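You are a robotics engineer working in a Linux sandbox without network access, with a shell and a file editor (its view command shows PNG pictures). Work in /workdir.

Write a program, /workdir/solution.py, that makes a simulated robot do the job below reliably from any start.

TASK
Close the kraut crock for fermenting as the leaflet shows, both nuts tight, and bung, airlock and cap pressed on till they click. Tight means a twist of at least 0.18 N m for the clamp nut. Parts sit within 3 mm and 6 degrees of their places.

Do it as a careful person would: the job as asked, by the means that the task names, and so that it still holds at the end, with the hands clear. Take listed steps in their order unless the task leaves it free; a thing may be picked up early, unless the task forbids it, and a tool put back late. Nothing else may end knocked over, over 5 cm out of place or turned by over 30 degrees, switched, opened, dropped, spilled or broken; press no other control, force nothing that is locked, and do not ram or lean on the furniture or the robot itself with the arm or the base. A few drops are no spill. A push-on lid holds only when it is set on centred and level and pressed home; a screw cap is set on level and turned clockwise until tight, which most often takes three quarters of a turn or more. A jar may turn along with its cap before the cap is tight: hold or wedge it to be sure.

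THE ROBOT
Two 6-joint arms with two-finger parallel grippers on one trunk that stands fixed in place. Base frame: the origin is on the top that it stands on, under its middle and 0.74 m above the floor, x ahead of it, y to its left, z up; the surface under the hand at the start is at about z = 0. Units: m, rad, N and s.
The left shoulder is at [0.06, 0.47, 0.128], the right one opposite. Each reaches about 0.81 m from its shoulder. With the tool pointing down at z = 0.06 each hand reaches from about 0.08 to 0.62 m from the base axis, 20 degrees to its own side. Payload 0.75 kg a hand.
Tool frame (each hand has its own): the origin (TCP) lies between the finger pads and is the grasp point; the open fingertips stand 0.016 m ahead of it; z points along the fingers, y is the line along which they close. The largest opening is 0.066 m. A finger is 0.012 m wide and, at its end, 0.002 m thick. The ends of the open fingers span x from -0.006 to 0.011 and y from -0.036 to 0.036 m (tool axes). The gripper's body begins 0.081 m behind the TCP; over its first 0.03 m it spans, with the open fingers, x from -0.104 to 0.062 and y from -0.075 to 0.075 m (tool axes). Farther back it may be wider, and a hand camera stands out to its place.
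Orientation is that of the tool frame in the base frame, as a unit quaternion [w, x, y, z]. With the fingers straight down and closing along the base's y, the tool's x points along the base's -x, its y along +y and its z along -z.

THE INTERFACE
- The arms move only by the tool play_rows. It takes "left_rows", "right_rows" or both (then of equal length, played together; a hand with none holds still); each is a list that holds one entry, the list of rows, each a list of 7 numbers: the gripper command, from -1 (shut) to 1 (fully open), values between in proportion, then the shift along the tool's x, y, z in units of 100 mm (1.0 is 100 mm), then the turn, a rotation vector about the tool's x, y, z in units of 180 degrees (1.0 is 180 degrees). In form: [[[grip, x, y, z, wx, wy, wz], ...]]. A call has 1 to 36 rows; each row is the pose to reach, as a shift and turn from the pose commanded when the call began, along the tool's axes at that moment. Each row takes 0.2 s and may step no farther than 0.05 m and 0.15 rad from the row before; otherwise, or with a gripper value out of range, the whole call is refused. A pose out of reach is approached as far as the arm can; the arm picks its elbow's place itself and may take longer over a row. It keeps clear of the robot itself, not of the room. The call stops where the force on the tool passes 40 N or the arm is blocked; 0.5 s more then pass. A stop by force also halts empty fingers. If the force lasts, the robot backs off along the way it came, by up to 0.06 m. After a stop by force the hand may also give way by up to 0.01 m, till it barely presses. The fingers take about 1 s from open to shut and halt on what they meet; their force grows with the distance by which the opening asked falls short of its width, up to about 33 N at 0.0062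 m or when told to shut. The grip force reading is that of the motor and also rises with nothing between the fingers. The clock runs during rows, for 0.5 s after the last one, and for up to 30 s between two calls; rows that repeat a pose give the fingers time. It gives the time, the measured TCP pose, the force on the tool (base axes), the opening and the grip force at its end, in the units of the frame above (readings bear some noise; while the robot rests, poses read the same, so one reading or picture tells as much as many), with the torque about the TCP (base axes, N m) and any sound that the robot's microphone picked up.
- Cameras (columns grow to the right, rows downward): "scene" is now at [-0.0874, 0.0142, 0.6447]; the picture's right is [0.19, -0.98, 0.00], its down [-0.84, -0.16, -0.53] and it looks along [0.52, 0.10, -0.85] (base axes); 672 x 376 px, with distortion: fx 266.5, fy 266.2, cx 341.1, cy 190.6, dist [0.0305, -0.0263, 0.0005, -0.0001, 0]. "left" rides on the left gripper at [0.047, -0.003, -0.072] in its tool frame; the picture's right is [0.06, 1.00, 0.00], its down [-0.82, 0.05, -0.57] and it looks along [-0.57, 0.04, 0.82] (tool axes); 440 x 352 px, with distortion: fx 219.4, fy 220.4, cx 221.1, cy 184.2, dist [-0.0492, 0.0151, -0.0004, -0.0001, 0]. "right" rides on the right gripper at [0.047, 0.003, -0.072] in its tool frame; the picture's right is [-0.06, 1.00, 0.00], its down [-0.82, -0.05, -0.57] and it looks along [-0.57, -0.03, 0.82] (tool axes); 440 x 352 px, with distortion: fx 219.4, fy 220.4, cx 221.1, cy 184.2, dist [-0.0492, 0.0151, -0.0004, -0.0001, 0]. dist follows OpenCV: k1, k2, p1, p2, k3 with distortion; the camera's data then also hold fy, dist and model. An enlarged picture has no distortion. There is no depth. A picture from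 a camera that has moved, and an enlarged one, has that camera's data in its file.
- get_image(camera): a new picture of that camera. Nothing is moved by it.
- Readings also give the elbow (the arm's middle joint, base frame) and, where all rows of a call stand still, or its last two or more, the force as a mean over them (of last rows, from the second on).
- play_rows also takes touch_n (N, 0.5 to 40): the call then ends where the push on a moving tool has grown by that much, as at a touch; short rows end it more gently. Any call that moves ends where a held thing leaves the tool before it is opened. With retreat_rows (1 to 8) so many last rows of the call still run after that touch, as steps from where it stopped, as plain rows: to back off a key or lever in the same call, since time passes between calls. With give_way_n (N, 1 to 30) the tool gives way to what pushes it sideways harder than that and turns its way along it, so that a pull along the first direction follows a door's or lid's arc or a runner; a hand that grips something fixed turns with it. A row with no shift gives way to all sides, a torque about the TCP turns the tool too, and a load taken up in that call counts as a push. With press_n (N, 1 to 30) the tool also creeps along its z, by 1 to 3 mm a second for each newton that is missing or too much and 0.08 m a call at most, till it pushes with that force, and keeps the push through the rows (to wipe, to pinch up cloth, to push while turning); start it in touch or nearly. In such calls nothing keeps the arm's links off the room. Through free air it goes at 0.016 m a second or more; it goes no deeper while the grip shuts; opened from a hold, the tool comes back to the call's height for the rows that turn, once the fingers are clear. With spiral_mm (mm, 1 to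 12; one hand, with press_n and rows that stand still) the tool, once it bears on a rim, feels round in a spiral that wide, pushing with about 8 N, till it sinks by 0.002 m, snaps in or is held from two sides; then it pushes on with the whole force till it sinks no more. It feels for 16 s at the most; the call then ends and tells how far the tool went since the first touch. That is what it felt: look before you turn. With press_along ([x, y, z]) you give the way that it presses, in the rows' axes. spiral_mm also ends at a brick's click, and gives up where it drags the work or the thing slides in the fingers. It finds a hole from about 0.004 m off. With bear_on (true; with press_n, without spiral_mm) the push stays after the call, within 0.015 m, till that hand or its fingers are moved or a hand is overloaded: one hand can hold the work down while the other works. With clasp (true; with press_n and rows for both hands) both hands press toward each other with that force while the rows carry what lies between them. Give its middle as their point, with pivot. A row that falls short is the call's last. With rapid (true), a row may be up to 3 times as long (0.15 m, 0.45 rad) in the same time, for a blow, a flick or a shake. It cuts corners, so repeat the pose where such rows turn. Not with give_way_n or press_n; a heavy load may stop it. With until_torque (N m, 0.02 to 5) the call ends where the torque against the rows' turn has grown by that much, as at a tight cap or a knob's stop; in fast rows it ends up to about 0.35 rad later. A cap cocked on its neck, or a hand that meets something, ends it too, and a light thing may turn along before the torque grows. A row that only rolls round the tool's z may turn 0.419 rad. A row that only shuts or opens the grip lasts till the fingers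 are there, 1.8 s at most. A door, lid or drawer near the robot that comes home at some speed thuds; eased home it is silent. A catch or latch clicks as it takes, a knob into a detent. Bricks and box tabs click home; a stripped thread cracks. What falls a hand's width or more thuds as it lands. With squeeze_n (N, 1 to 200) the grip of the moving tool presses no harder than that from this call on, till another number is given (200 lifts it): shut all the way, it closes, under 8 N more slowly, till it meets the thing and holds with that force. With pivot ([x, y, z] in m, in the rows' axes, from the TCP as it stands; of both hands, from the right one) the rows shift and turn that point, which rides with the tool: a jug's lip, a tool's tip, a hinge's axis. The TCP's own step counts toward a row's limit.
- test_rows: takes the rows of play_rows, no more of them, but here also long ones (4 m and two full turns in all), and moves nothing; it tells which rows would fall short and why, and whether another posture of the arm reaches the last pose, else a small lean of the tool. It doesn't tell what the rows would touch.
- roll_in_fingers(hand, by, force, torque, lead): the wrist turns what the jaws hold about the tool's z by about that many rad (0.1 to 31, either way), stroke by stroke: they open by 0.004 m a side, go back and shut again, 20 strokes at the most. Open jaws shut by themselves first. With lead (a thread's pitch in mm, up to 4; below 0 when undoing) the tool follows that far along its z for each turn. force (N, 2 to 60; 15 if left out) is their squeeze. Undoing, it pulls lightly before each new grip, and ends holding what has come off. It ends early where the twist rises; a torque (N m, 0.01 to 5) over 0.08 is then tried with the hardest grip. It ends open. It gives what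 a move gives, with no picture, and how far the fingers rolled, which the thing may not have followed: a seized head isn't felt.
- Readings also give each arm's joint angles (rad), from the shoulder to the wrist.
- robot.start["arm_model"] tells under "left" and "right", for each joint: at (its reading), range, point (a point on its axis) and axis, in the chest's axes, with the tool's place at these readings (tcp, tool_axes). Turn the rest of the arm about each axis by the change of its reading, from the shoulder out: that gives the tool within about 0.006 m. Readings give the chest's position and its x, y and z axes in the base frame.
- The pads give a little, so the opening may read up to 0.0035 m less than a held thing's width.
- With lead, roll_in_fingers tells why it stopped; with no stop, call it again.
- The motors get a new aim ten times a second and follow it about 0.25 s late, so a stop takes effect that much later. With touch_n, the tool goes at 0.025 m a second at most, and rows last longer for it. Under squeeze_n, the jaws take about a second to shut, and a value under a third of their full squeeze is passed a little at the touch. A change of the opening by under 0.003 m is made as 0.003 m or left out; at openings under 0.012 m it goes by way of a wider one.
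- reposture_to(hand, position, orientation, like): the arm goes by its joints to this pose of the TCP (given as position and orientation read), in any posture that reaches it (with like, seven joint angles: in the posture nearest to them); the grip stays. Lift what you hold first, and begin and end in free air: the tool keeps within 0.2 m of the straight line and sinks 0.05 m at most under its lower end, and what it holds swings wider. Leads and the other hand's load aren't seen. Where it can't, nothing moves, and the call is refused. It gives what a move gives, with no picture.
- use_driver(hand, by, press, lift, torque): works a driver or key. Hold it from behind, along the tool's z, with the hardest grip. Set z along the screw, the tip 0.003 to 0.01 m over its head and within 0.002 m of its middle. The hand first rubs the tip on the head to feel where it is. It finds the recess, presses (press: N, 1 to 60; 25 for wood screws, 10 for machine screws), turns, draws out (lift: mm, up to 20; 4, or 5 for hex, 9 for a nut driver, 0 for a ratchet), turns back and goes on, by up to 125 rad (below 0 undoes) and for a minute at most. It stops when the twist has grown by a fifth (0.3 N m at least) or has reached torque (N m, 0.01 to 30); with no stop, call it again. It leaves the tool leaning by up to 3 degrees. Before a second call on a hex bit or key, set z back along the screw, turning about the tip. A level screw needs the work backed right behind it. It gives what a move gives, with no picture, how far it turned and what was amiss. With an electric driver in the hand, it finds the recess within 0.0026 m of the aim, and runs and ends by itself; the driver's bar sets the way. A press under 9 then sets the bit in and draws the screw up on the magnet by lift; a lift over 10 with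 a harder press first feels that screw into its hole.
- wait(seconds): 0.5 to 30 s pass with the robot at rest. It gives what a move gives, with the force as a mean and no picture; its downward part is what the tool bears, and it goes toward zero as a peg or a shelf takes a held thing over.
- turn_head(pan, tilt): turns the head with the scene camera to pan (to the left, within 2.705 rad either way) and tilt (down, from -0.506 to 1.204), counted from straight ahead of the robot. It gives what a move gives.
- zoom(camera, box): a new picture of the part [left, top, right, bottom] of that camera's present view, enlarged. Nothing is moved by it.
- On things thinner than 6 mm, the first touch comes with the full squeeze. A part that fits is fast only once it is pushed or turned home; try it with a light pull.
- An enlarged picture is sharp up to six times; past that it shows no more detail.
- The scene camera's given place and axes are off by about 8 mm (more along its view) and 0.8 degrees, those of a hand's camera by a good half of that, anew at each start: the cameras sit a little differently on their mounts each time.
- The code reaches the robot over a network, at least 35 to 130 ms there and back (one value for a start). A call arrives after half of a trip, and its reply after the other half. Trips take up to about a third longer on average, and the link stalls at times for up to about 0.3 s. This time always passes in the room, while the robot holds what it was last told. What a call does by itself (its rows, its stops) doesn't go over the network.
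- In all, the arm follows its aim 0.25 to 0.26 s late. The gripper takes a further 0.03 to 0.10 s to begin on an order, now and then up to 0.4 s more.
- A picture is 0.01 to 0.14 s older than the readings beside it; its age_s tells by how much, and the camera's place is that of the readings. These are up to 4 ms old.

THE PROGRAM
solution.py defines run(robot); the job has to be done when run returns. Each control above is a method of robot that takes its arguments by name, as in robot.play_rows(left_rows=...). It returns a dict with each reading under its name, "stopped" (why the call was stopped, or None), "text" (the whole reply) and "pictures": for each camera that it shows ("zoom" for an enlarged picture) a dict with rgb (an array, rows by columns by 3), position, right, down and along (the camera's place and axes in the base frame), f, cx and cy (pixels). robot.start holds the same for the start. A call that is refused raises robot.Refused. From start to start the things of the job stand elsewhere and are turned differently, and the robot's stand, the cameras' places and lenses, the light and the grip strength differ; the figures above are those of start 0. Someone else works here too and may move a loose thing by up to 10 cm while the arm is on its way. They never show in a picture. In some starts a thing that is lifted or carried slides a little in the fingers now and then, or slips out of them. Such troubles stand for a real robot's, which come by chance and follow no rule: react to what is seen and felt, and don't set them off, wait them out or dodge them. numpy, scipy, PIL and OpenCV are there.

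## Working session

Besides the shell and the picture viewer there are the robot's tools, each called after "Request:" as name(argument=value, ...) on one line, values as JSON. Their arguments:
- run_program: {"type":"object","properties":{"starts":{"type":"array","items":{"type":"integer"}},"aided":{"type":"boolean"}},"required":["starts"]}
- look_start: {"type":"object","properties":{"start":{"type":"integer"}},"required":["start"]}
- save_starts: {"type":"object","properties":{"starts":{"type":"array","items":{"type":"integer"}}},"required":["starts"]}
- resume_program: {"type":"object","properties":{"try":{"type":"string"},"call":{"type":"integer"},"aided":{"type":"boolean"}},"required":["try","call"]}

Start 0 reads:
clock: 0.0
left_position: [0.3129, 0.1664, 0.2542]
left_orientation: [-0.004, 0.001, 1.0, 0.004]
left_force: [-0.2, -0.9, -0.7]
left_moment: [0.0, 0.01, -0.04]
left_grip_width: 0.0661
left_grasp_force: 0.1
left_joint angles: [0.876, 0.136, 0.0, 1.311, 0.0, 1.707, 0.874]
left_elbow: [0.1241, 0.393, 0.4172]
right_position: [0.3448, -0.0813, 0.2535]
right_orientation: [-0.003, -0.001, 1.0, -0.005]
right_force: [0.4, 0.6, 0.7]
right_moment: [-0.01, -0.01, -0.02]
right_grip_width: 0.0661
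right_grasp_force: 0.0
right_joint angles: [0.939, 0.515, 0.0, 0.74, 0.0, 1.901, 0.935]
right_elbow: [0.1782, -0.309, 0.3601]
chest position: [-0.0001, -0.0001, 0.1279]
chest axes: [[1.0, 0.0, 0.0], [0.0, 1.0, 0.0], [0.0, 0.0, 1.0]]
head pan, tilt: [0.192, 1.018]
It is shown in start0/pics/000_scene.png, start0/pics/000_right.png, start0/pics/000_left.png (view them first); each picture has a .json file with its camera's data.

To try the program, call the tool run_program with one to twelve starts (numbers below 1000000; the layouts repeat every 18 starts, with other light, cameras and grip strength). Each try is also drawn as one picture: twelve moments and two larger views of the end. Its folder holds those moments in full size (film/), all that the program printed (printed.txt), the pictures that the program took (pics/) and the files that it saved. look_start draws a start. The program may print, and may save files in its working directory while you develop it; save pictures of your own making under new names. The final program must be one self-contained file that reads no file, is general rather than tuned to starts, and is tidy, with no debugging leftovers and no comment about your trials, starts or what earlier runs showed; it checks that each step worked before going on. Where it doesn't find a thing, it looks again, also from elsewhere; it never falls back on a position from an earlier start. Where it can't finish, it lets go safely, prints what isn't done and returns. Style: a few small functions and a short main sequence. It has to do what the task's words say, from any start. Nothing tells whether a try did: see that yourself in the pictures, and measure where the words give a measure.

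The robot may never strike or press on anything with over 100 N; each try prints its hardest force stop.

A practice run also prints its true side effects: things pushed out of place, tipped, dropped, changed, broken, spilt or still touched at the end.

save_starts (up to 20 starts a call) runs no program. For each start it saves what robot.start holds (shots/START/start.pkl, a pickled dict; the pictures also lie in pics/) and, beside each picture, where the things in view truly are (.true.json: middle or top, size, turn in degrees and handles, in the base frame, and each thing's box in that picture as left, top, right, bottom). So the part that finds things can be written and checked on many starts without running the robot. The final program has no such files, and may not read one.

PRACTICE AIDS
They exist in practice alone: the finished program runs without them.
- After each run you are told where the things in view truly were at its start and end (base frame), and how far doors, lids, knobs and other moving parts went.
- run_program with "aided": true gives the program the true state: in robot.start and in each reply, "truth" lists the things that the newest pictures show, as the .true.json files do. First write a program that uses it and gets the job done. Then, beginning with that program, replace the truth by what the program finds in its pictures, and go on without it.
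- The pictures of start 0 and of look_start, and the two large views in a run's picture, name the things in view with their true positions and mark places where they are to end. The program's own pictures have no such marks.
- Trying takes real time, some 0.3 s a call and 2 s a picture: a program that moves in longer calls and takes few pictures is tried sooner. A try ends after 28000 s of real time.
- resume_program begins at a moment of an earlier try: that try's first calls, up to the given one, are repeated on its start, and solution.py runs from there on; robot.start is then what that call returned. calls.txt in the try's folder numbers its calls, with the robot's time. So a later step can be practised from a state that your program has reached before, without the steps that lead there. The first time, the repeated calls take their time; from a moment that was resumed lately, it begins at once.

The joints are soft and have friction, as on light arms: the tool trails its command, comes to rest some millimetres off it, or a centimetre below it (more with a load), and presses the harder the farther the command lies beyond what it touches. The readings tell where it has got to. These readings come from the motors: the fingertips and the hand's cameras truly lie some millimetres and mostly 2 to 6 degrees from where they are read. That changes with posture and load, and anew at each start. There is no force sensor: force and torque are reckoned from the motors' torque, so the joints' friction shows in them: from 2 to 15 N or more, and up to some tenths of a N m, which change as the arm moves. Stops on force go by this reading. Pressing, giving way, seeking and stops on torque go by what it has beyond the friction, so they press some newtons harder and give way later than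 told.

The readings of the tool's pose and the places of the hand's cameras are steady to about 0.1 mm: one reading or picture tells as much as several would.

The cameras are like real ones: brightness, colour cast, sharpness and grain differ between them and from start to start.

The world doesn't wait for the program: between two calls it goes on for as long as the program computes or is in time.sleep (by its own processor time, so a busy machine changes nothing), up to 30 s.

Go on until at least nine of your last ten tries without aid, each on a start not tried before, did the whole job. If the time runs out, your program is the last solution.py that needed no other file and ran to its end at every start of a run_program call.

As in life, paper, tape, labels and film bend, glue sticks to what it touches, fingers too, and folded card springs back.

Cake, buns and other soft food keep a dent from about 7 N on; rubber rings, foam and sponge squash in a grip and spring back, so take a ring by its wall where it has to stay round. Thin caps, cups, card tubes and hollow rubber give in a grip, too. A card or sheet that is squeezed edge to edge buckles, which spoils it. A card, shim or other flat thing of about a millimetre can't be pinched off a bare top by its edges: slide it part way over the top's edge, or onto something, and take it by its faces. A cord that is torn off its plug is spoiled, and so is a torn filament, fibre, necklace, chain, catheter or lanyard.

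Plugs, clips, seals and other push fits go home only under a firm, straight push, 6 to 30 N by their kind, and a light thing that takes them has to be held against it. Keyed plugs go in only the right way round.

```bash
cd /workdir; ls -laR . | head -50; cat start0/pics/*.json; nproc; free -g; python3 -V
```

```text
.:
total 16
drwxr-xr-x  4 agent agent 4096 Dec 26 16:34 .
drwxr-xr-x 22 root  root  4096 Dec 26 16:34 ..
drwxr-xr-x  2 agent agent 4096 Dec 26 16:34 pics
drwxr-xr-x  3 agent agent 4096 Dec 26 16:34 start0

./pics:
total 8
drwxr-xr-x 2 agent agent 4096 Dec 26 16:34 .
drwxr-xr-x 4 agent agent 4096 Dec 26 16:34 ..

./start0:
total 12
drwxr-xr-x 3 agent agent 4096 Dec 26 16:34 .
drwxr-xr-x 4 agent agent 4096 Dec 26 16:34 ..
drwxr-xr-x 2 agent agent 4096 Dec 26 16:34 pics

./start0/pics:
total 752
drwxr-xr-x 2 agent agent   4096 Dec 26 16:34 .
drwxr-xr-x 3 agent agent   4096 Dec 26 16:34 ..
-rw-r--r-- 1 agent agent    278 Jan  1  1970 000_left.json
-rw-r--r-- 1 agent agent 217213 Jan  1  1970 000_left.png
-rw-r--r-- 1 agent agent    281 Jan  1  1970 000_right.json
-rw-r--r-- 1 agent agent 189092 Jan  1  1970 000_right.png
-rw-r--r-- 1 agent agent    276 Jan  1  1970 000_scene.json
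-rw-r--r-- 1 agent agent 333687 Jan  1  1970 000_scene.png
{"position": [0.2665, 0.1632, 0.3248], "right": [-0.0585, 0.9982, 0.0114], "down": [0.8208, 0.0417, 0.5698], "along": [0.5683, 0.0427, -0.8217], "f": 219.4, "cx": 221.1, "cy": 184.2, "fy": 220.4, "dist": [-0.0492, 0.0151, -0.0004, -0.0001, 0], "model": "radial", "age_s": 0.089}{"position": [0.2976, -0.0767, 0.3256], "right": [0.0571, 0.9984, -0.0095], "down": [0.8211, -0.0416, 0.5693], "along": [0.5679, -0.0402, -0.8221], "f": 219.4, "cx": 221.1, "cy": 184.2, "fy": 220.4, "dist": [-0.0492, 0.0151, -0.0004, -0.0001, 0], "model": "radial", "age_s": 0.085}{"position": [-0.0874, 0.0142, 0.6447], "right": [0.1914, -0.9815, 0.0], "down": [-0.8352, -0.1629, -0.5252], "along": [0.5155, 0.1006, -0.851], "f": 266.5, "cx": 341.1, "cy": 190.6, "fy": 266.2, "dist": [0.0305, -0.0263, 0.0005, -0.0001, 0], "model": "radial", "age_s": 0.08}2
               total        used        free      shared  buff/cache   available
Mem:               3           0           3           0           0           3
Swap:              0           0           0
Python 3.13.15
```

View /workdir/start0/pics/000_scene.png

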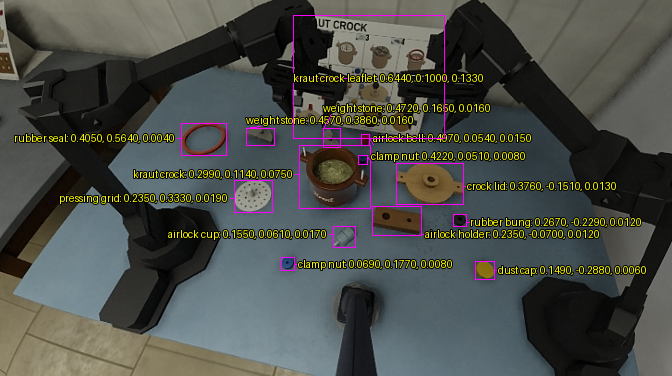

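View /workdir/start0/pics/000_right.png

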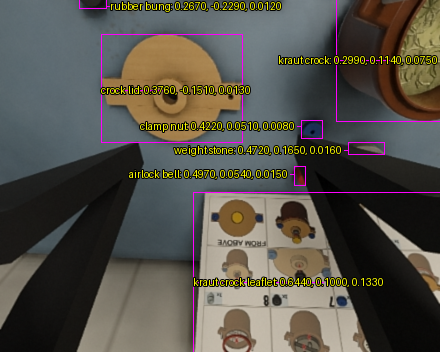

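View /workdir/start0/pics/000_left.png

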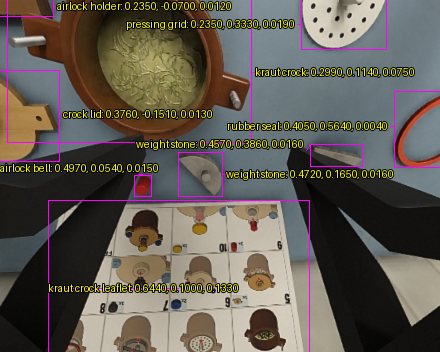

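Request:
save_starts(starts=[0,1,2,3,4,5,6,7,8,9,10,11,12,13,14,15,16,17])

```text
shots/0: start.pkl, pics/000_scene.true.json, pics/000_right.true.json, pics/000_left.true.json
shots/1: start.pkl, pics/000_scene.true.json, pics/000_right.true.json, pics/000_left.true.json
shots/2: start.pkl, pics/000_scene.true.json, pics/000_right.true.json, pics/000_left.true.json
shots/3: start.pkl, pics/000_scene.true.json, pics/000_right.true.json, pics/000_left.true.json
shots/4: start.pkl, pics/000_scene.true.json, pics/000_right.true.json, pics/000_left.true.json
shots/5: start.pkl, pics/000_scene.true.json, pics/000_right.true.json, pics/000_left.true.json
shots/6: start.pkl, pics/000_scene.true.json, pics/000_right.true.json, pics/000_left.true.json
shots/7: start.pkl, pics/000_scene.true.json, pics/000_right.true.json, pics/000_left.true.json
shots/8: start.pkl, pics/000_scene.true.json, pics/000_right.true.json, pics/000_left.true.json
shots/9: start.pkl, pics/000_scene.true.json, pics/000_right.true.json, pics/000_left.true.json
shots/10: start.pkl, pics/000_scene.true.json, pics/000_right.true.json, pics/000_left.true.json
shots/11: start.pkl, pics/000_scene.true.json, pics/000_right.true.json, pics/000_left.true.json
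shots/12: start.pkl, pics/000_scene.true.json, pics/000_right.true.json, pics/000_left.true.json
shots/13: start.pkl, pics/000_scene.true.json, pics/000_right.true.json, pics/000_left.true.json
shots/14: start.pkl, pics/000_scene.true.json, pics/000_right.true.json, pics/000_left.true.json
shots/15: start.pkl, pics/000_scene.true.json, pics/000_right.true.json, pics/000_left.true.json
shots/16: start.pkl, pics/000_scene.true.json, pics/000_right.true.json, pics/000_left.true.json
shots/17: start.pkl, pics/000_scene.true.json, pics/000_right.true.json, pics/000_left.true.json
```

```bash
cd /workdir; ls shots/0 shots/0/pics; cat shots/0/pics/*scene.true.json; python3 -c "
import pickle
d=pickle.load(open('shots/0/start.pkl','rb'))
for k,v in d.items():
    if k=='pictures':
        for c,p in v.items(): print(c,{a:(b if a!='rgb' else b.shape) for a,b in p.items()})
    else: print(k,repr(v)[:3000])
"
```

```text
shots/0:
pics
start.pkl

shots/0/pics:
000_left.json
000_left.png
000_left.true.json
000_right.json
000_right.png
000_right.true.json
000_scene.json
000_scene.png
000_scene.true.json
{"time_s": 0.0, "things": [{"name": "kraut crock", "centre": [0.299, 0.114, 0.075], "size": [0.188, 0.133, 0.149], "yaw": -105.0, "tilt": 0, "foot_top_z": [0.0, 0.149], "box": [299, 145, 370, 208]}, {"name": "pressing grid", "centre": [0.235, 0.333, 0.019], "size": [0.102, 0.102, 0.038], "yaw": 171.0, "tilt": 0, "foot_top_z": [0.0, 0.038], "box": [234, 180, 272, 212]}, {"name": "weight stone", "centre": [0.457, 0.386, 0.016], "size": [0.098, 0.041, 0.031], "yaw": -103.0, "tilt": 0, "foot_top_z": [0.0, 0.031], "box": [246, 128, 274, 145]}, {"name": "weight stone", "centre": [0.472, 0.165, 0.016], "size": [0.098, 0.041, 0.031], "yaw": 37.0, "tilt": 0, "foot_top_z": [0.0, 0.031], "box":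 [323, 128, 340, 147]}, {"name": "rubber seal", "centre": [0.405, 0.564, 0.004], "size": [0.132, 0.132, 0.008], "yaw": 166.0, "tilt": 0, "foot_top_z": [0.0, 0.008], "box": [181, 123, 226, 155]}, {"name": "crock lid", "centre": [0.376, -0.151, 0.013], "size": [0.188, 0.138, 0.026], "yaw": -91.0, "tilt": 0, "foot_top_z": [0.0, 0.026], "box": [396, 163, 463, 204]}, {"name": "airlock bell", "centre": [0.497, 0.054, 0.015], "size": [0.022, 0.022, 0.029], "yaw": -60.0, "tilt": 0, "foot_top_z": [0.0, 0.029], "box": [361, 134, 369, 145]}, {"name": "clamp nut", "centre": [0.069, 0.177, 0.008], "size": [0.028, 0.028, 0.015], "yaw": -13.0, "tilt": 0, "foot_top_z": [0.0, 0.015], "box": [281, 257, 294, 270]}, {"name": "clamp nut", "centre": [0.422, 0.051, 0.008], "size": [0.028, 0.028, 0.015], "yaw": 4.0, "tilt": 0, "foot_top_z": [0.0, 0.015], "box": [358, 155, 367, 164]}, {"name": "rubber bung", "centre": [0.267, -0.229, 0.012], "size": [0.03, 0.03, 0.023], "yaw": -174.0, "tilt": 0, "foot_top_z": [0.0, 0.023], "box": [453, 214, 466, 226]}, {"name": "airlock cup", "centre": [0.155, 0.061, 0.017], "size": [0.033, 0.033, 0.059], "yaw": -36.0, "tilt": 90, "foot_top_z": [0.0, 0.033], "box": [333, 226, 355, 247]}, {"name": "dust cap", "centre": [0.149, -0.288, 0.006], "size": [0.04, 0.04, 0.011], "yaw": -39.0, "tilt": 0, "foot_top_z": [0.0, 0.011], "box": [475, 261, 494, 279]}, {"name": "airlock holder", "centre": [0.235, -0.07, 0.012], "size": [0.12, 0.05, 0.024], "yaw": -90.0, "tilt": 0, "foot_top_z": [0.0, 0.024], "box": [372, 206, 421, 235]}, {"name": "kraut crock leaflet", "centre": [0.644, 0.1, 0.133], "size": [0.42, 0.193, 0.265], "yaw": -90.0, "tilt": 0, "foot_top_z": [0.0, 0.265], "box": [293, 15, 444, 138]}]}stopped None
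text 'clock: 0.0\nleft_position: [0.3129, 0.1664, 0.2542]\nleft_orientation: [-0.004, 0.001, 1.0, 0.004]\nleft_force: [-0.2, -0.9, -0.7]\nleft_moment: [0.0, 0.01, -0.04]\nleft_grip_width: 0.0661\nleft_grasp_force: 0.1\nleft_joint angles: [0.876, 0.136, 0.0, 1.311, 0.0, 1.707, 0.874]\nleft_elbow: [0.1241, 0.393, 0.4172]\nright_position: [0.3448, -0.0813, 0.2535]\nright_orientation: [-0.003, -0.001, 1.0, -0.005]\nright_force: [0.4, 0.6, 0.7]\nright_moment: [-0.01, -0.01, -0.02]\nright_grip_width: 0.0661\nright_grasp_force: 0.0\nright_joint angles: [0.939, 0.515, 0.0, 0.74, 0.0, 1.901, 0.935]\nright_elbow: [0.1782, -0.309, 0.3601]\nchest position: [-0.0001, -0.0001, 0.1279]\nchest axes: [[1.0, 0.0, 0.0], [0.0, 1.0, 0.0], [0.0, 0.0, 1.0]]\nhead pan, tilt: [0.192, 1.018]'
clock 0.0
left_position [0.3129, 0.1664, 0.2542]
left_orientation [-0.004, 0.001, 1.0, 0.004]
left_force [-0.2, -0.9, -0.7]
left_moment [0.0, 0.01, -0.04]
left_grip_width 0.0661
left_grasp_force 0.1
left_joint angles [0.876, 0.136, 0.0, 1.311, 0.0, 1.707, 0.874]
left_elbow [0.1241, 0.393, 0.4172]
right_position [0.3448, -0.0813, 0.2535]
right_orientation [-0.003, -0.001, 1.0, -0.005]
right_force [0.4, 0.6, 0.7]
right_moment [-0.01, -0.01, -0.02]
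right_grip_width 0.0661
right_grasp_force 0.0
right_joint angles [0.939, 0.515, 0.0, 0.74, 0.0, 1.901, 0.935]
right_elbow [0.1782, -0.309, 0.3601]
chest position [-0.0001, -0.0001, 0.1279]
chest axes [[1.0, 0.0, 0.0], [0.0, 1.0, 0.0], [0.0, 0.0, 1.0]]
head pan, tilt [0.192, 1.018]
scene {'position': array([-0.0874,  0.0142,  0.6447]), 'right': array([ 0.1914, -0.9815,  0.    ]), 'down': array([-0.8352, -0.1629, -0.5252]), 'along': array([ 0.5155,  0.1006, -0.851 ]), 'f': 266.5, 'cx': 341.1, 'cy': 190.6, 'fy': 266.2, 'dist': array([ 0.0305, -0.0263,  0.0005, -0.0001,  0.    ]), 'model': 'radial', 'age_s': 0.08, 'rgb': (376, 672, 3)}
right {'position': array([ 0.2976, -0.0767,  0.3256]), 'right': array([ 0.0571,  0.9984, -0.0095]), 'down': array([ 0.8211, -0.0416,  0.5693]), 'along': array([ 0.5679, -0.0402, -0.8221]), 'f': 219.4, 'cx': 221.1, 'cy': 184.2, 'fy': 220.4, 'dist': array([-0.0492,  0.0151, -0.0004, -0.0001,  0.    ]), 'model': 'radial', 'age_s': 0.085, 'rgb': (352, 440, 3)}
left {'position': array([0.2665, 0.1632, 0.3248]), 'right': array([-0.0585,  0.9982,  0.0114]), 'down': array([0.8208, 0.0417, 0.5698]), 'along': array([ 0.5683,  0.0427, -0.8217]), 'f': 219.4, 'cx': 221.1, 'cy': 184.2, 'fy': 220.4, 'dist': array([-0.0492,  0.0151, -0.0004, -0.0001,  0.    ]), 'model': 'radial', 'age_s': 0.089, 'rgb': (352, 440, 3)}
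arm_model {'left': {'at': [0.87633, 0.13631, 0.0, 1.31109, 0.00017, 1.70676, 0.87424], 'range': [[-3.05433, 3.05433], [-1.81514, 1.22173], [0.0, 0.0], [0.03491, 3.10669], [-3.05433, 3.05433], [-1.8326, 2.19911], [-3.05433, 3.05433]], 'point': [[0.06, 0.47, -0.048], [0.06, 0.47, 0.0], [0.06, 0.47, 0.0], [0.1239, 0.3933, 0.2892], [0.2509, 0.2408, 0.3138], [0.3144, 0.1646, 0.3261], [0.3135, 0.1656, 0.2214]], 'axis': [[0.0, 0.0, -1.0], [0.7684, 0.64, 0.0], [0.0, 0.0, 0.0], [0.7684, 0.64, 0.0], [-0.6351, 0.7625, -0.1231], [0.7684, 0.64, -0.0001], [0.0082, -0.0096, 0.9999]], 'slides': [False, False, False, False, False, False, False], 'tcp': [0.3128, 0.1665, 0.1264], 'tool_axes': [[-1.0, 0.0013, 0.0074], [0.0014, 1.0, 0.0096], [-0.0074, 0.0096, -0.9999]]}, 'right': {'at': [0.93864, 0.51435, 0.0, 0.74054, 0.00087, 1.90014, 0.93602], 'range': [[-3.05433, 3.05433], [-1.81514, 1.22173], [0.0, 0.0], [0.03491, 3.10669], [-3.05433, 3.05433], [-1.8326, 2.19911], [-3.05433, 3.05433]], 'point': [[0.06, -0.47, -0.048], [0.06, -0.47, 0.0], [0.06, -0.47, 0.0], [0.1779, -0.3091, 0.2319], [0.2902, -0.1557, 0.294], [0.3464, -0.0791, 0.3251], [0.3455, -0.0801, 0.2203]], 'axis': [[0.0, 0.0, 1.0], [-0.8067, 0.5909, 0.0], [0.0, 0.0, 0.0], [-0.8067, 0.5909, 0.0], [0.5617, 0.7668, 0.3106], [-0.8069, 0.5907, 0.0008], [-0.0086, -0.0104, -0.9999]], 'slides': [False, False, False, False, False, False, False], 'tcp': [0.3447, -0.0811, 0.1254], 'tool_axes': [[-1.0, -0.0019, 0.0078], [-0.002, 0.9999, -0.0104], [-0.0078, -0.0104, -0.9999]]}}
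```

```bash
cd /workdir; cat > solution.py <<'E'
import numpy as np
from PIL import Image
def run(robot):
    print(robot.start.keys())
    n=8
    L=[[1,0.1*i,0.25*i,0,0,0,0] for i in range(1,n+1)]
    R=[[1,0.1*i,-0.25*i,0,0,0,0] for i in range(1,n+1)]
    r=robot.play_rows(left_rows=[L],right_rows=[R])
    print(r['text']); print(r.keys(), r['pictures'].keys())
    r=robot.turn_head(pan=0.13,tilt=0.6)
    print(r['text']); print(r['pictures'].keys())
    r=robot.get_image(camera='scene')
    print(r['text'])
    for box in ([270,130,410,240],[275,140,345,190],[335,140,405,190],[275,180,345,230],[335,180,405,230]):
        r=robot.zoom(camera='scene',box=box)
        print(r['text'], {k:(v if k!='rgb' else v.shape) for k,v in r['pictures']['zoom'].items()})
E
python3 - <<'E'
import json
for s in range(18):
    t=json.load(open(f'shots/{s}/pics/000_scene.true.json'))['things']
    print(s,' | '.join(f"{x['name'].split()[-1]} {x['centre'][0]:.2f},{x['centre'][1]:.2f},{x['yaw']:.0f}"+(f" T{x['tilt']}" if x['tilt'] else '') for x in t))
E
```

```text
0 crock 0.30,0.11,-105 | grid 0.23,0.33,171 | stone 0.46,0.39,-103 | stone 0.47,0.17,37 | seal 0.41,0.56,166 | lid 0.38,-0.15,-91 | bell 0.50,0.05,-60 | nut 0.07,0.18,-13 | nut 0.42,0.05,4 | bung 0.27,-0.23,-174 | cup 0.15,0.06,-36 T90 | cap 0.15,-0.29,-39 | holder 0.23,-0.07,-90 | leaflet 0.64,0.10,-90
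1 crock 0.46,0.10,88 | grid 0.23,0.26,97 | stone 0.35,0.17,-88 | stone 0.42,0.33,18 | seal 0.33,0.57,-20 | lid 0.47,-0.16,90 | bell 0.34,-0.22,-108 | nut 0.57,0.20,-91 | nut 0.15,0.05,45 | bung 0.24,0.11,124 | cup 0.31,-0.15,40 T90 | cap 0.19,-0.16,2 | holder 0.28,-0.02,-90
2 crock 0.36,0.05,-90 | grid 0.11,0.16,27 | stone 0.41,0.25,-79 | stone 0.31,0.22,-101 | seal 0.48,0.48,24 | lid 0.47,-0.27,-108 | bell 0.19,-0.07,55 | nut 0.55,0.22,-30 | nut 0.48,0.16,98 | bung 0.33,-0.25,12 | cup 0.53,-0.11,140 T90 | cap 0.28,-0.42,138 | holder 0.28,-0.12,-90 | leaflet 0.69,0.05,-90
3 crock 0.40,0.07,-97 | grid 0.20,0.20,172 | stone 0.53,0.11,83 | stone 0.23,0.36,69 | seal 0.48,0.41,-87 | lid 0.43,-0.22,85 | bell 0.15,-0.25,-23 | nut 0.09,-0.08,-64 | nut 0.24,-0.01,-121 | bung 0.25,-0.34,110 | cup 0.16,-0.07,-136 T90 | cap 0.25,-0.23,-59 | holder 0.28,-0.12,-90 | leaflet 0.68,0.01,-92
4 crock 0.33,0.05,158 | grid 0.23,0.25,35 | stone 0.45,0.26,120 | stone 0.50,0.06,-87 | seal 0.27,0.46,23 | lid 0.43,-0.27,-85 | bell 0.51,-0.04,-140 | nut 0.13,-0.10,-167 | nut 0.14,-0.17,-48 | bung 0.40,-0.09,-113 | cup 0.23,-0.42,87 T90 | cap 0.20,-0.30,-91 | holder 0.23,-0.17,-90 | leaflet 0.64,0.00,-90
5 crock 0.45,-0.03,-152 | grid 0.20,0.31,-97 | stone 0.25,0.16,174 | stone 0.51,0.14,-24 | seal 0.51,0.30,-89 | lid 0.46,-0.34,81 | bell 0.23,-0.46,-45 | nut 0.29,-0.13,90 | nut 0.27,-0.05,-69 | bung 0.21,-0.23,-151 | cup 0.36,-0.18,113 T90 | cap 0.14,-0.30,150 | holder 0.28,-0.22,-90
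6 crock 0.49,0.11,90 | grid 0.25,0.23,-166 | stone 0.38,0.32,-8 | stone 0.36,0.10,-76 | seal 0.32,0.48,-128 | lid 0.44,-0.12,74 | bell 0.24,-0.27,8 | nut 0.13,0.33,30 | nut 0.24,0.02,84 | bung 0.27,0.11,125 | cup 0.15,-0.16,-79 T90 | cap 0.37,-0.39,-32 | holder 0.28,-0.12,-90 | leaflet 0.69,0.05,-90
7 crock 0.37,0.15,-1 | grid 0.18,0.33,-66 | stone 0.33,0.32,-54 | stone 0.42,0.37,77 | seal 0.30,0.55,-64 | lid 0.37,-0.15,-86 | bell 0.12,-0.33,85 | nut 0.16,0.03,-18 | nut 0.19,0.16,-134 | bung 0.48,-0.12,-7 | cup 0.41,0.02,-171 T90 | cap 0.15,-0.19,-138 | holder 0.23,-0.07,-90 | leaflet 0.64,0.10,-90
8 crock 0.40,-0.07,-89 | grid 0.24,0.07,-167 | stone 0.43,0.10,-75 | stone 0.19,0.22,-89 | seal 0.40,0.32,159 | lid 0.44,-0.39,-21 | bell 0.11,-0.18,-163 | nut 0.17,-0.28,76 | nut 0.09,-0.28,-70 | bung 0.23,-0.15,-122 | cup 0.42,-0.22,17 T90 | cap 0.18,-0.39,-115 | holder 0.23,-0.27,-90 | leaflet 0.62,-0.04,-92
9 crock 0.38,0.07,-95 | grid 0.14,0.20,-21 | stone 0.52,0.16,152 | stone 0.52,0.27,169 | seal 0.48,0.46,78 | lid 0.47,-0.18,101 | bell 0.31,-0.23,72 | nut 0.41,0.23,-89 | nut 0.21,-0.04,-169 | bung 0.52,0.03,47 | cup 0.16,-0.34,-154 T90 | cap 0.17,-0.16,-66 | holder 0.28,-0.12,-90 | leaflet 0.69,0.05,-90
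10 crock 0.41,0.15,131 | grid 0.10,0.21,-172 | stone 0.47,0.34,-143 | stone 0.34,0.36,-1 | seal 0.36,0.50,-28 | lid 0.42,-0.14,-91 | bell 0.16,-0.36,20 | nut 0.29,-0.12,-104 | nut 0.21,0.12,40 | bung 0.14,-0.06,4 | cup 0.09,-0.14,135 T90 | cap 0.38,-0.30,-170 | holder 0.23,-0.07,-90 | leaflet 0.65,0.12,-90
11 crock 0.36,0.09,-86 | grid 0.50,0.07,-180 | stone 0.51,0.40,79 | stone 0.53,0.25,139 | seal 0.30,0.44,153 | lid 0.47,-0.26,-9 | bell 0.20,-0.20,110 | nut 0.35,-0.06,121 | nut 0.24,0.26,34 | bung 0.24,0.12,169 | cup 0.19,-0.39,31 T90 | cap 0.09,-0.17,165 | holder 0.28,-0.12,-90 | leaflet 0.70,0.03,-91
12 crock 0.41,0.14,-11 | grid 0.08,0.20,-97 | stone 0.49,0.44,92 | stone 0.35,0.29,-26 | seal 0.28,0.51,-49 | lid 0.45,-0.10,-85 | bell 0.21,0.04,-145 | nut 0.11,0.06,-85 | nut 0.23,0.33,134 | bung 0.22,-0.25,-101 | cup 0.23,-0.15,107 T90 | cap 0.33,-0.20,116 | holder 0.28,-0.02,-90 | leaflet 0.66,0.15,-97
13 crock 0.40,0.04,-90 | grid 0.19,0.15,-138 | stone 0.48,0.23,121 | stone 0.46,0.37,156 | seal 0.27,0.40,-8 | lid 0.45,-0.18,86 | bell 0.29,-0.28,18 | nut 0.10,-0.01,-75 | cup 0.15,-0.15,8 T90 | cap 0.21,-0.33,140 | holder 0.28,-0.12,-90 | leaflet 0.69,0.01,-91
14 crock 0.37,-0.04,20 | grid 0.09,0.17,-104 | stone 0.29,0.13,-59 | stone 0.43,0.13,-97 | seal 0.23,0.39,71 | lid 0.34,-0.31,-108 | bell -0.00,-0.30,-44 | nut 0.20,0.05,-102 | nut 0.03,-0.25,-35 | bung 0.16,-0.01,58 | cup 0.11,-0.19,179 T90 | cap 0.11,-0.33,119 | holder 0.18,-0.17,-90 | leaflet 0.60,-0.02,-90
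15 crock 0.38,-0.01,-97 | grid 0.14,0.05,15 | stone 0.35,0.16,83 | stone 0.50,0.16,49 | seal 0.42,0.36,-63 | lid 0.48,-0.23,89 | bell 0.10,-0.24,100 | nut 0.26,-0.10,-55 | nut 0.11,-0.29,43 | bung 0.24,-0.01,0 | cup 0.42,-0.43,-150 T90 | cap 0.26,-0.35,-122 | holder 0.28,-0.22,-90 | leaflet 0.70,-0.04,-90
16 crock 0.38,-0.09,-97 | grid 0.02,0.15,22 | stone 0.30,0.09,149 | stone 0.40,0.27,161 | seal 0.21,0.35,128 | lid 0.31,-0.35,-84 | bell 0.03,-0.23,44 | nut 0.39,0.11,-89 | nut 0.14,-0.10,127 | bung 0.14,-0.25,107 | cup 0.15,0.00,100 T90 | cap 0.18,-0.40,153 | leaflet 0.59,-0.02,-91 | holder 0.18,-0.22,-90
17 crock 0.32,0.02,-88 | grid 0.16,0.07,104 | stone 0.16,0.33,140 | stone 0.47,0.15,51 | seal 0.44,0.33,-132 | lid 0.41,-0.28,169 | bell 0.49,-0.04,92 | nut 0.16,-0.11,108 | nut 0.25,-0.27,26 | bung 0.38,-0.14,33 | cup 0.14,-0.37,3 T90 | cap 0.40,-0.43,-130 | holder 0.23,-0.17,-90 | leaflet 0.64,-0.04,-90
```

Request:
run_program(starts=[0])

```text
start 0: the program ran to its end; ended at 4 s after 8 calls; force stops 0; side effects: none; picture: runs/002_start0/film.png
truly, at the start (base frame, m): kraut crock middle [0.299, 0.114, 0.075], turned -105.0 degrees; pressing grid middle [0.235, 0.333, 0.019], turned 171.0 degrees; weight stone middle [0.457, 0.386, 0.016], turned -103.0 degrees; weight stone middle [0.472, 0.165, 0.016], turned 37.0 degrees; rubber seal middle [0.405, 0.564, 0.004], turned 166.0 degrees; crock lid middle [0.376, -0.151, 0.013], turned -91.0 degrees; airlock bell middle [0.497, 0.054, 0.015], turned -60.0 degrees; clamp nut middle [0.069, 0.177, 0.008], turned -13.0 degrees; clamp nut middle [0.422, 0.051, 0.008], turned 4.0 degrees; rubber bung middle [0.267, -0.229, 0.012], turned -174.0 degrees; airlock cup middle [0.155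, 0.061, 0.017], turned -36.0 degrees; dust cap middle [0.149, -0.288, 0.006], turned -39.0 degrees; airlock holder middle [0.235, -0.07, 0.012], turned -90.0 degrees; kraut crock leaflet middle [0.644, 0.1, 0.133], turned -90.0 degrees
truly, at the end (base frame, m): kraut crock middle [0.299, 0.114, 0.075], turned -105.0 degrees; pressing grid middle [0.235, 0.333, 0.019], turned 171.0 degrees; weight stone middle [0.457, 0.386, 0.016], turned -103.0 degrees; weight stone middle [0.472, 0.165, 0.016], turned 37.0 degrees; rubber seal middle [0.405, 0.564, 0.004], turned 166.0 degrees; crock lid middle [0.376, -0.151, 0.013], turned -91.0 degrees; airlock bell middle [0.497, 0.054, 0.015], turned -60.0 degrees; clamp nut middle [0.422, 0.051, 0.008], turned 4.0 degrees; rubber bung middle [0.267, -0.229, 0.012], turned -174.0 degrees; airlock cup middle [0.155, 0.061, 0.017], turned -36.0 degrees; airlock holder middle [0.235, -0.07, 0.012], turned -90.0 degrees
s', 'right_elbow', "left joints allow a turn about the tool's z of", "right joints allow a turn about the tool's z of", 'chest position', 'chest axes', 'head pan, tilt', 'pictures']) dict_keys([])
clock: 3.6
left_position: [0.2357, 0.3667, 0.2575]
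left_orientation: [-0.003, 0.001, 1.0, 0.002]
left_force: [9.2, -6.3, 5.6]
left_moment: [-0.12, -0.31, 0.04]
left_grip_width: 0.0661
left_grasp_force: 0.0
left_joint angles: [0.531, -0.503, 0.0, 1.948, 0.002, 1.705, 0.529]
left_elbow: [-0.0189, 0.517, 0.4199]
right_position: [0.266, -0.2804, 0.2543]
right_orientation: [-0.007, -0.001, 1.0, -0.005]
right_force: [9.1, 8.6, 5.8]
right_moment: [-0.18, 0.1, -0.03]
right_grip_width: 0.0661
right_grasp_force: 0.1
right_joint angles: [0.744, -0.248, 0.0, 1.751, 0.003, 1.658, 0.742]
right_elbow: [0.0481, -0.481, 0.4331]
chest position: [-0.0001, -0.0001, 0.1279]
chest axes: [[1.0, 0.0, 0.0], [0.0, 1.0, 0.0], [0.0, 0.0, 1.0]]
head pan, tilt: [0.131, 0.599]
dict_keys([])
taken
3.43 times; it has an f, cx and cy of its own {'position': array([-0.0638,  0.0127,  0.681 ]), 'right': array([ 0.1302, -0.9915,  0.    ]), 'down': array([-0.5593, -0.0734, -0.8257]), 'along': array([ 0.8187,  0.1075, -0.5641]), 'f': 915.1, 'cx': 339.5, 'cy': 208.0, 'age_s': 0.08, 'rgb': (378, 672, 3)}
7.55 times; it has an f, cx and cy of its own {'position': array([-0.0638,  0.0127,  0.681 ]), 'right': array([ 0.1302, -0.9915,  0.    ]), 'down': array([-0.5593, -0.0734, -0.8257]), 'along': array([ 0.8187,  0.1075, -0.5641]), 'f': 2012.2, 'cx': 570.2, 'cy': 382.4, 'age_s': 0.067, 'rgb': (378, 672, 3)}
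7.55 times; it has an f, cx and cy of its own {'position': array([-0.0638,  0.0127,  0.681 ]), 'right': array([ 0.1302, -0.9915,  0.    ]), 'down': array([-0.5593, -0.0734, -0.8257]), 'along': array([ 0.8187,  0.1075, -0.5641]), 'f': 2012.2, 'cx': 117.9, 'cy': 382.4, 'age_s': 0.076, 'rgb': (378, 672, 3)}
7.55 times; it has an f, cx and cy of its own {'position': array([-0.0638,  0.0127,  0.681 ]), 'right': array([ 0.1302, -0.9915,  0.    ]), 'down': array([-0.5593, -0.0734, -0.8257]), 'along': array([ 0.8187,  0.1075, -0.5641]), 'f': 2012.2, 'cx': 570.2, 'cy': 79.9, 'age_s': 0.086, 'rgb': (378, 672, 3)}
7.55 times; it has an f, cx and cy of its own {'position': array([-0.0638,  0.0127,  0.681 ]), 'right': array([ 0.1302, -0.9915,  0.    ]), 'down': array([-0.5593, -0.0734, -0.8257]), 'along': array([ 0.8187,  0.1075, -0.5641]), 'f': 2012.2, 'cx': 117.9, 'cy': 79.9, 'age_s': 0.096, 'rgb': (378, 672, 3)}
```

```bash
cd /workdir; ls -R runs; head -c 2500 runs/002_start0/printed.txt; cat runs/002_start0/calls.txt
```

```text
runs:
002_start0

runs/002_start0:
calls.txt
film
film.png
pics
printed.txt
solution.py

runs/002_start0/film:
00_0s.png
01_0s.png
02_0s.png
03_4s.png
04_4s.png
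05_4s.png
06_4s.png
07_4s.png
08_4s.png
09_4s.png
10_4s.png
11_4s.png

runs/002_start0/pics:
000_left.json
000_left.png
000_right.json
000_right.png
000_scene.json
000_scene.png
003_scene.json
003_scene.png
004_zoom.json
004_zoom.png
005_zoom.json
005_zoom.png
006_zoom.json
006_zoom.png
007_zoom.json
007_zoom.png
008_zoom.json
008_zoom.png
dict_keys(['stopped', 'text', 'clock', 'left_position', 'left_orientation', 'left_force', 'left_moment', 'left_grip_width', 'left_grasp_force', 'left_joint angles', 'left_elbow', 'right_position', 'right_orientation', 'right_force', 'right_moment', 'right_grip_width', 'right_grasp_force', 'right_joint angles', 'right_elbow', 'chest position', 'chest axes', 'head pan, tilt', 'pictures', 'arm_model'])
clock: 2.2
left_position: [0.2362, 0.3651, 0.2581]
left_orientation: [-0.002, 0.001, 1.0, 0.001]
left_force: [8.9, -5.9, 6.1]
left_moment: [-0.15, -0.36, 0.07]
left_grip_width: 0.0661
left_grasp_force: 0.1
left_joint angles: [0.536, -0.499, 0.0, 1.943, 0.002, 1.703, 0.532]
left_elbow: [-0.018, 0.517, 0.4201]
right_position: [0.266, -0.2794, 0.2547]
right_orientation: [-0.007, -0.001, 1.0, -0.004]
right_force: [9.1, 8.7, 6.4]
right_moment: [-0.21, 0.1, -0.02]
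right_grip_width: 0.0661
right_grasp_force: 0.0
right_joint angles: [0.745, -0.246, 0.0, 1.745, 0.003, 1.658, 0.742]
right_elbow: [0.0488, -0.48, 0.4341]
left joints allow a turn about the tool's z of: [3.491, -2.443]
right joints allow a turn about the tool's z of: [2.269, -3.665]
chest position: [-0.0001, -0.0001, 0.1279]
chest axes: [[1.0, 0.0, 0.0], [0.0, 1.0, 0.0], [0.0, 0.0, 1.0]]
head pan, tilt: [0.192, 1.018]
dict_keys(['stopped', 'text', 'clock', 'left_position', 'left_orientation', 'left_force', 'left_moment', 'left_grip_width', 'left_grasp_force', 'left_joint angles', 'left_elbow', 'right_position', 'right_orientation', 'right_force', 'right_moment', 'right_grip_width', 'right_grasp_force', 'right_joint angles', 'right_elbow', "left joints allow a turn about the tool's z of", "right joints allow a turn about the tool's z of", 'chest position', 'chest axes', 'head pan, tilt', 'pictures']) dict_keys([])
clock: 3.6
left_position: [0.2357, 0.3667, 0.2575]
left_orientation: [-0.003, 0.001, 1.0, 0.002]
left_force: [9.2, -6.3, 5.6]
left_moment: [-0.12, -0.31, 0.04]
left_grip_width: 0.0661
left_grasp_force: 0.0
left_joint angles: [0.531, -0.503, 0.0, 1.948, 0.002, 1.705, 0.529]
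left_elbow: [-0.0189, 0.517, 0.4199]
right_position: [0.266, -0.2804, 0.2543]
right_orientation: [-0.007, -0.001, 1.0, -0.005]
right_force: [9.1, 8.6, 5.8]
right_moment: [-0.18, 0.1, -0.03]
right_grip_width: 0.0661
right_grasp_force: 0.1
right_joint angles: [0.744, -0.248, 0.0, 1.751, 0.003, 1.658, 0.742]
right_elbow: [0.0481, -0.481, 0.4331]
chest position: [-0.0001, -0.0001, 0.1279]
chest axes: [[1.0, 0.0, 0.0], [0.0, 1.0, 0.0],1 2.2 s play_rows
2 3.6 s turn_head
3 3.7 s get_image
4 3.8 s zoom
5 3.9 s zoom
6 4.0 s zoom
7 4.1 s zoom
8 4.2 s zoom
```

View /workdir/runs/002_start0/pics/004_zoom.png

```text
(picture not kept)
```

View /workdir/runs/002_start0/pics/003_scene.png

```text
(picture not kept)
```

```bash
cd /workdir; cat > solution.py <<'E'
import numpy as np
from PIL import Image
def run(robot):
    n=8
    L=[[1,0.1*i,0.25*i,0,0,0,0] for i in range(1,n+1)]
    R=[[1,0.1*i,-0.25*i,0,0,0,0] for i in range(1,n+1)]
    r=robot.play_rows(left_rows=[L],right_rows=[R])
    r=robot.turn_head(pan=0.13,tilt=0.6)
    for y in (168,195,222):
      for x in (278,342):
        r=robot.zoom(camera='scene',box=[x,y,x+70,y+39])
    for box in ([275,270,365,350],[380,280,470,340],[195,310,265,365],[220,245,360,285],[150,250,220,300],[355,335,480,375],[0,130,80,220]):
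        r=robot.zoom(camera='scene',box=box)
E
```

```text
(no output)
```

Request:
run_program(starts=[0])

```text
start 0: the program ran to its end; ended at 5 s after 15 calls; force stops 0; side effects: none; picture: runs/003_start0/film.png
truly, at the start (base frame, m): kraut crock middle [0.299, 0.114, 0.075], turned -105.0 degrees; pressing grid middle [0.235, 0.333, 0.019], turned 171.0 degrees; weight stone middle [0.457, 0.386, 0.016], turned -103.0 degrees; weight stone middle [0.472, 0.165, 0.016], turned 37.0 degrees; rubber seal middle [0.405, 0.564, 0.004], turned 166.0 degrees; crock lid middle [0.376, -0.151, 0.013], turned -91.0 degrees; airlock bell middle [0.497, 0.054, 0.015], turned -60.0 degrees; clamp nut middle [0.069, 0.177, 0.008], turned -13.0 degrees; clamp nut middle [0.422, 0.051, 0.008], turned 4.0 degrees; rubber bung middle [0.267, -0.229, 0.012], turned -174.0 degrees; airlock cup middle [0.155, 0.061, 0.017], turned -36.0 degrees; dust cap middle [0.149, -0.288, 0.006], turned -39.0 degrees; airlock holder middle [0.235, -0.07, 0.012], turned -90.0 degrees; kraut crock leaflet middle [0.644, 0.1, 0.133], turned -90.0 degrees
truly, at the end (base frame, m): kraut crock middle [0.299, 0.114, 0.075], turned -105.0 degrees; pressing grid middle [0.235, 0.333, 0.019], turned 171.0 degrees; weight stone middle [0.457, 0.386, 0.016], turned -103.0 degrees; weight stone middle [0.472, 0.165, 0.016], turned 37.0 degrees; rubber seal middle [0.405, 0.564, 0.004], turned 166.0 degrees; crock lid middle [0.376, -0.151, 0.013], turned -91.0 degrees; airlock bell middle [0.497, 0.054, 0.015], turned -60.0 degrees; clamp nut middle [0.422, 0.051, 0.008], turned 4.0 degrees; rubber bung middle [0.267, -0.229, 0.012], turned -174.0 degrees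; airlock cup middle [0.155, 0.061, 0.017], turned -36.0 degrees; airlock holder middle [0.235, -0.07, 0.012], turned -90.0 degrees
```

```bash
cd /workdir; mkdir -p tmp; cat > mont.py <<'E'
import sys,cv2,numpy as np
def mont(files,out,cols=2,scale=1.0,gamma=1.0,label=True):
    ims=[]
    for f in files:
        im=cv2.imread(f) if isinstance(f,str) else f
        if gamma!=1: im=(255*(im/255.)**gamma).astype(np.uint8)
        if scale!=1: im=cv2.resize(im,None,fx=scale,fy=scale,interpolation=cv2.INTER_CUBIC if scale>1 else cv2.INTER_AREA)
        if label and isinstance(f,str): cv2.putText(im,f.split('/')[-1][:-4],(3,12),0,0.45,(0,255,255),1)
        ims.append(im)
    h=max(i.shape[0] for i in ims); w=max(i.shape[1] for i in ims)
    rows=(len(ims)+cols-1)//cols
    M=np.zeros((rows*h,cols*w,3),np.uint8)
    for k,i in enumerate(ims):
        M[k//cols*h:k//cols*h+i.shape[0],k%cols*w:k%cols*w+i.shape[1]]=i
    cv2.imwrite(out,M)
if __name__=='__main__':
    mont(sys.argv[5:],sys.argv[1],int(sys.argv[2]),float(sys.argv[3]),float(sys.argv[4]))
E
d=$(ls -d runs/*|tail -1); python3 mont.py tmp/a.png 2 1 0.7 $d/pics/00[3-8]_zoom.png;  python3 mont.py tmp/b.png 2 1 0.7 $d/pics/009_zoom.png $d/pics/01*_zoom.png
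```

```text
(no output)
```

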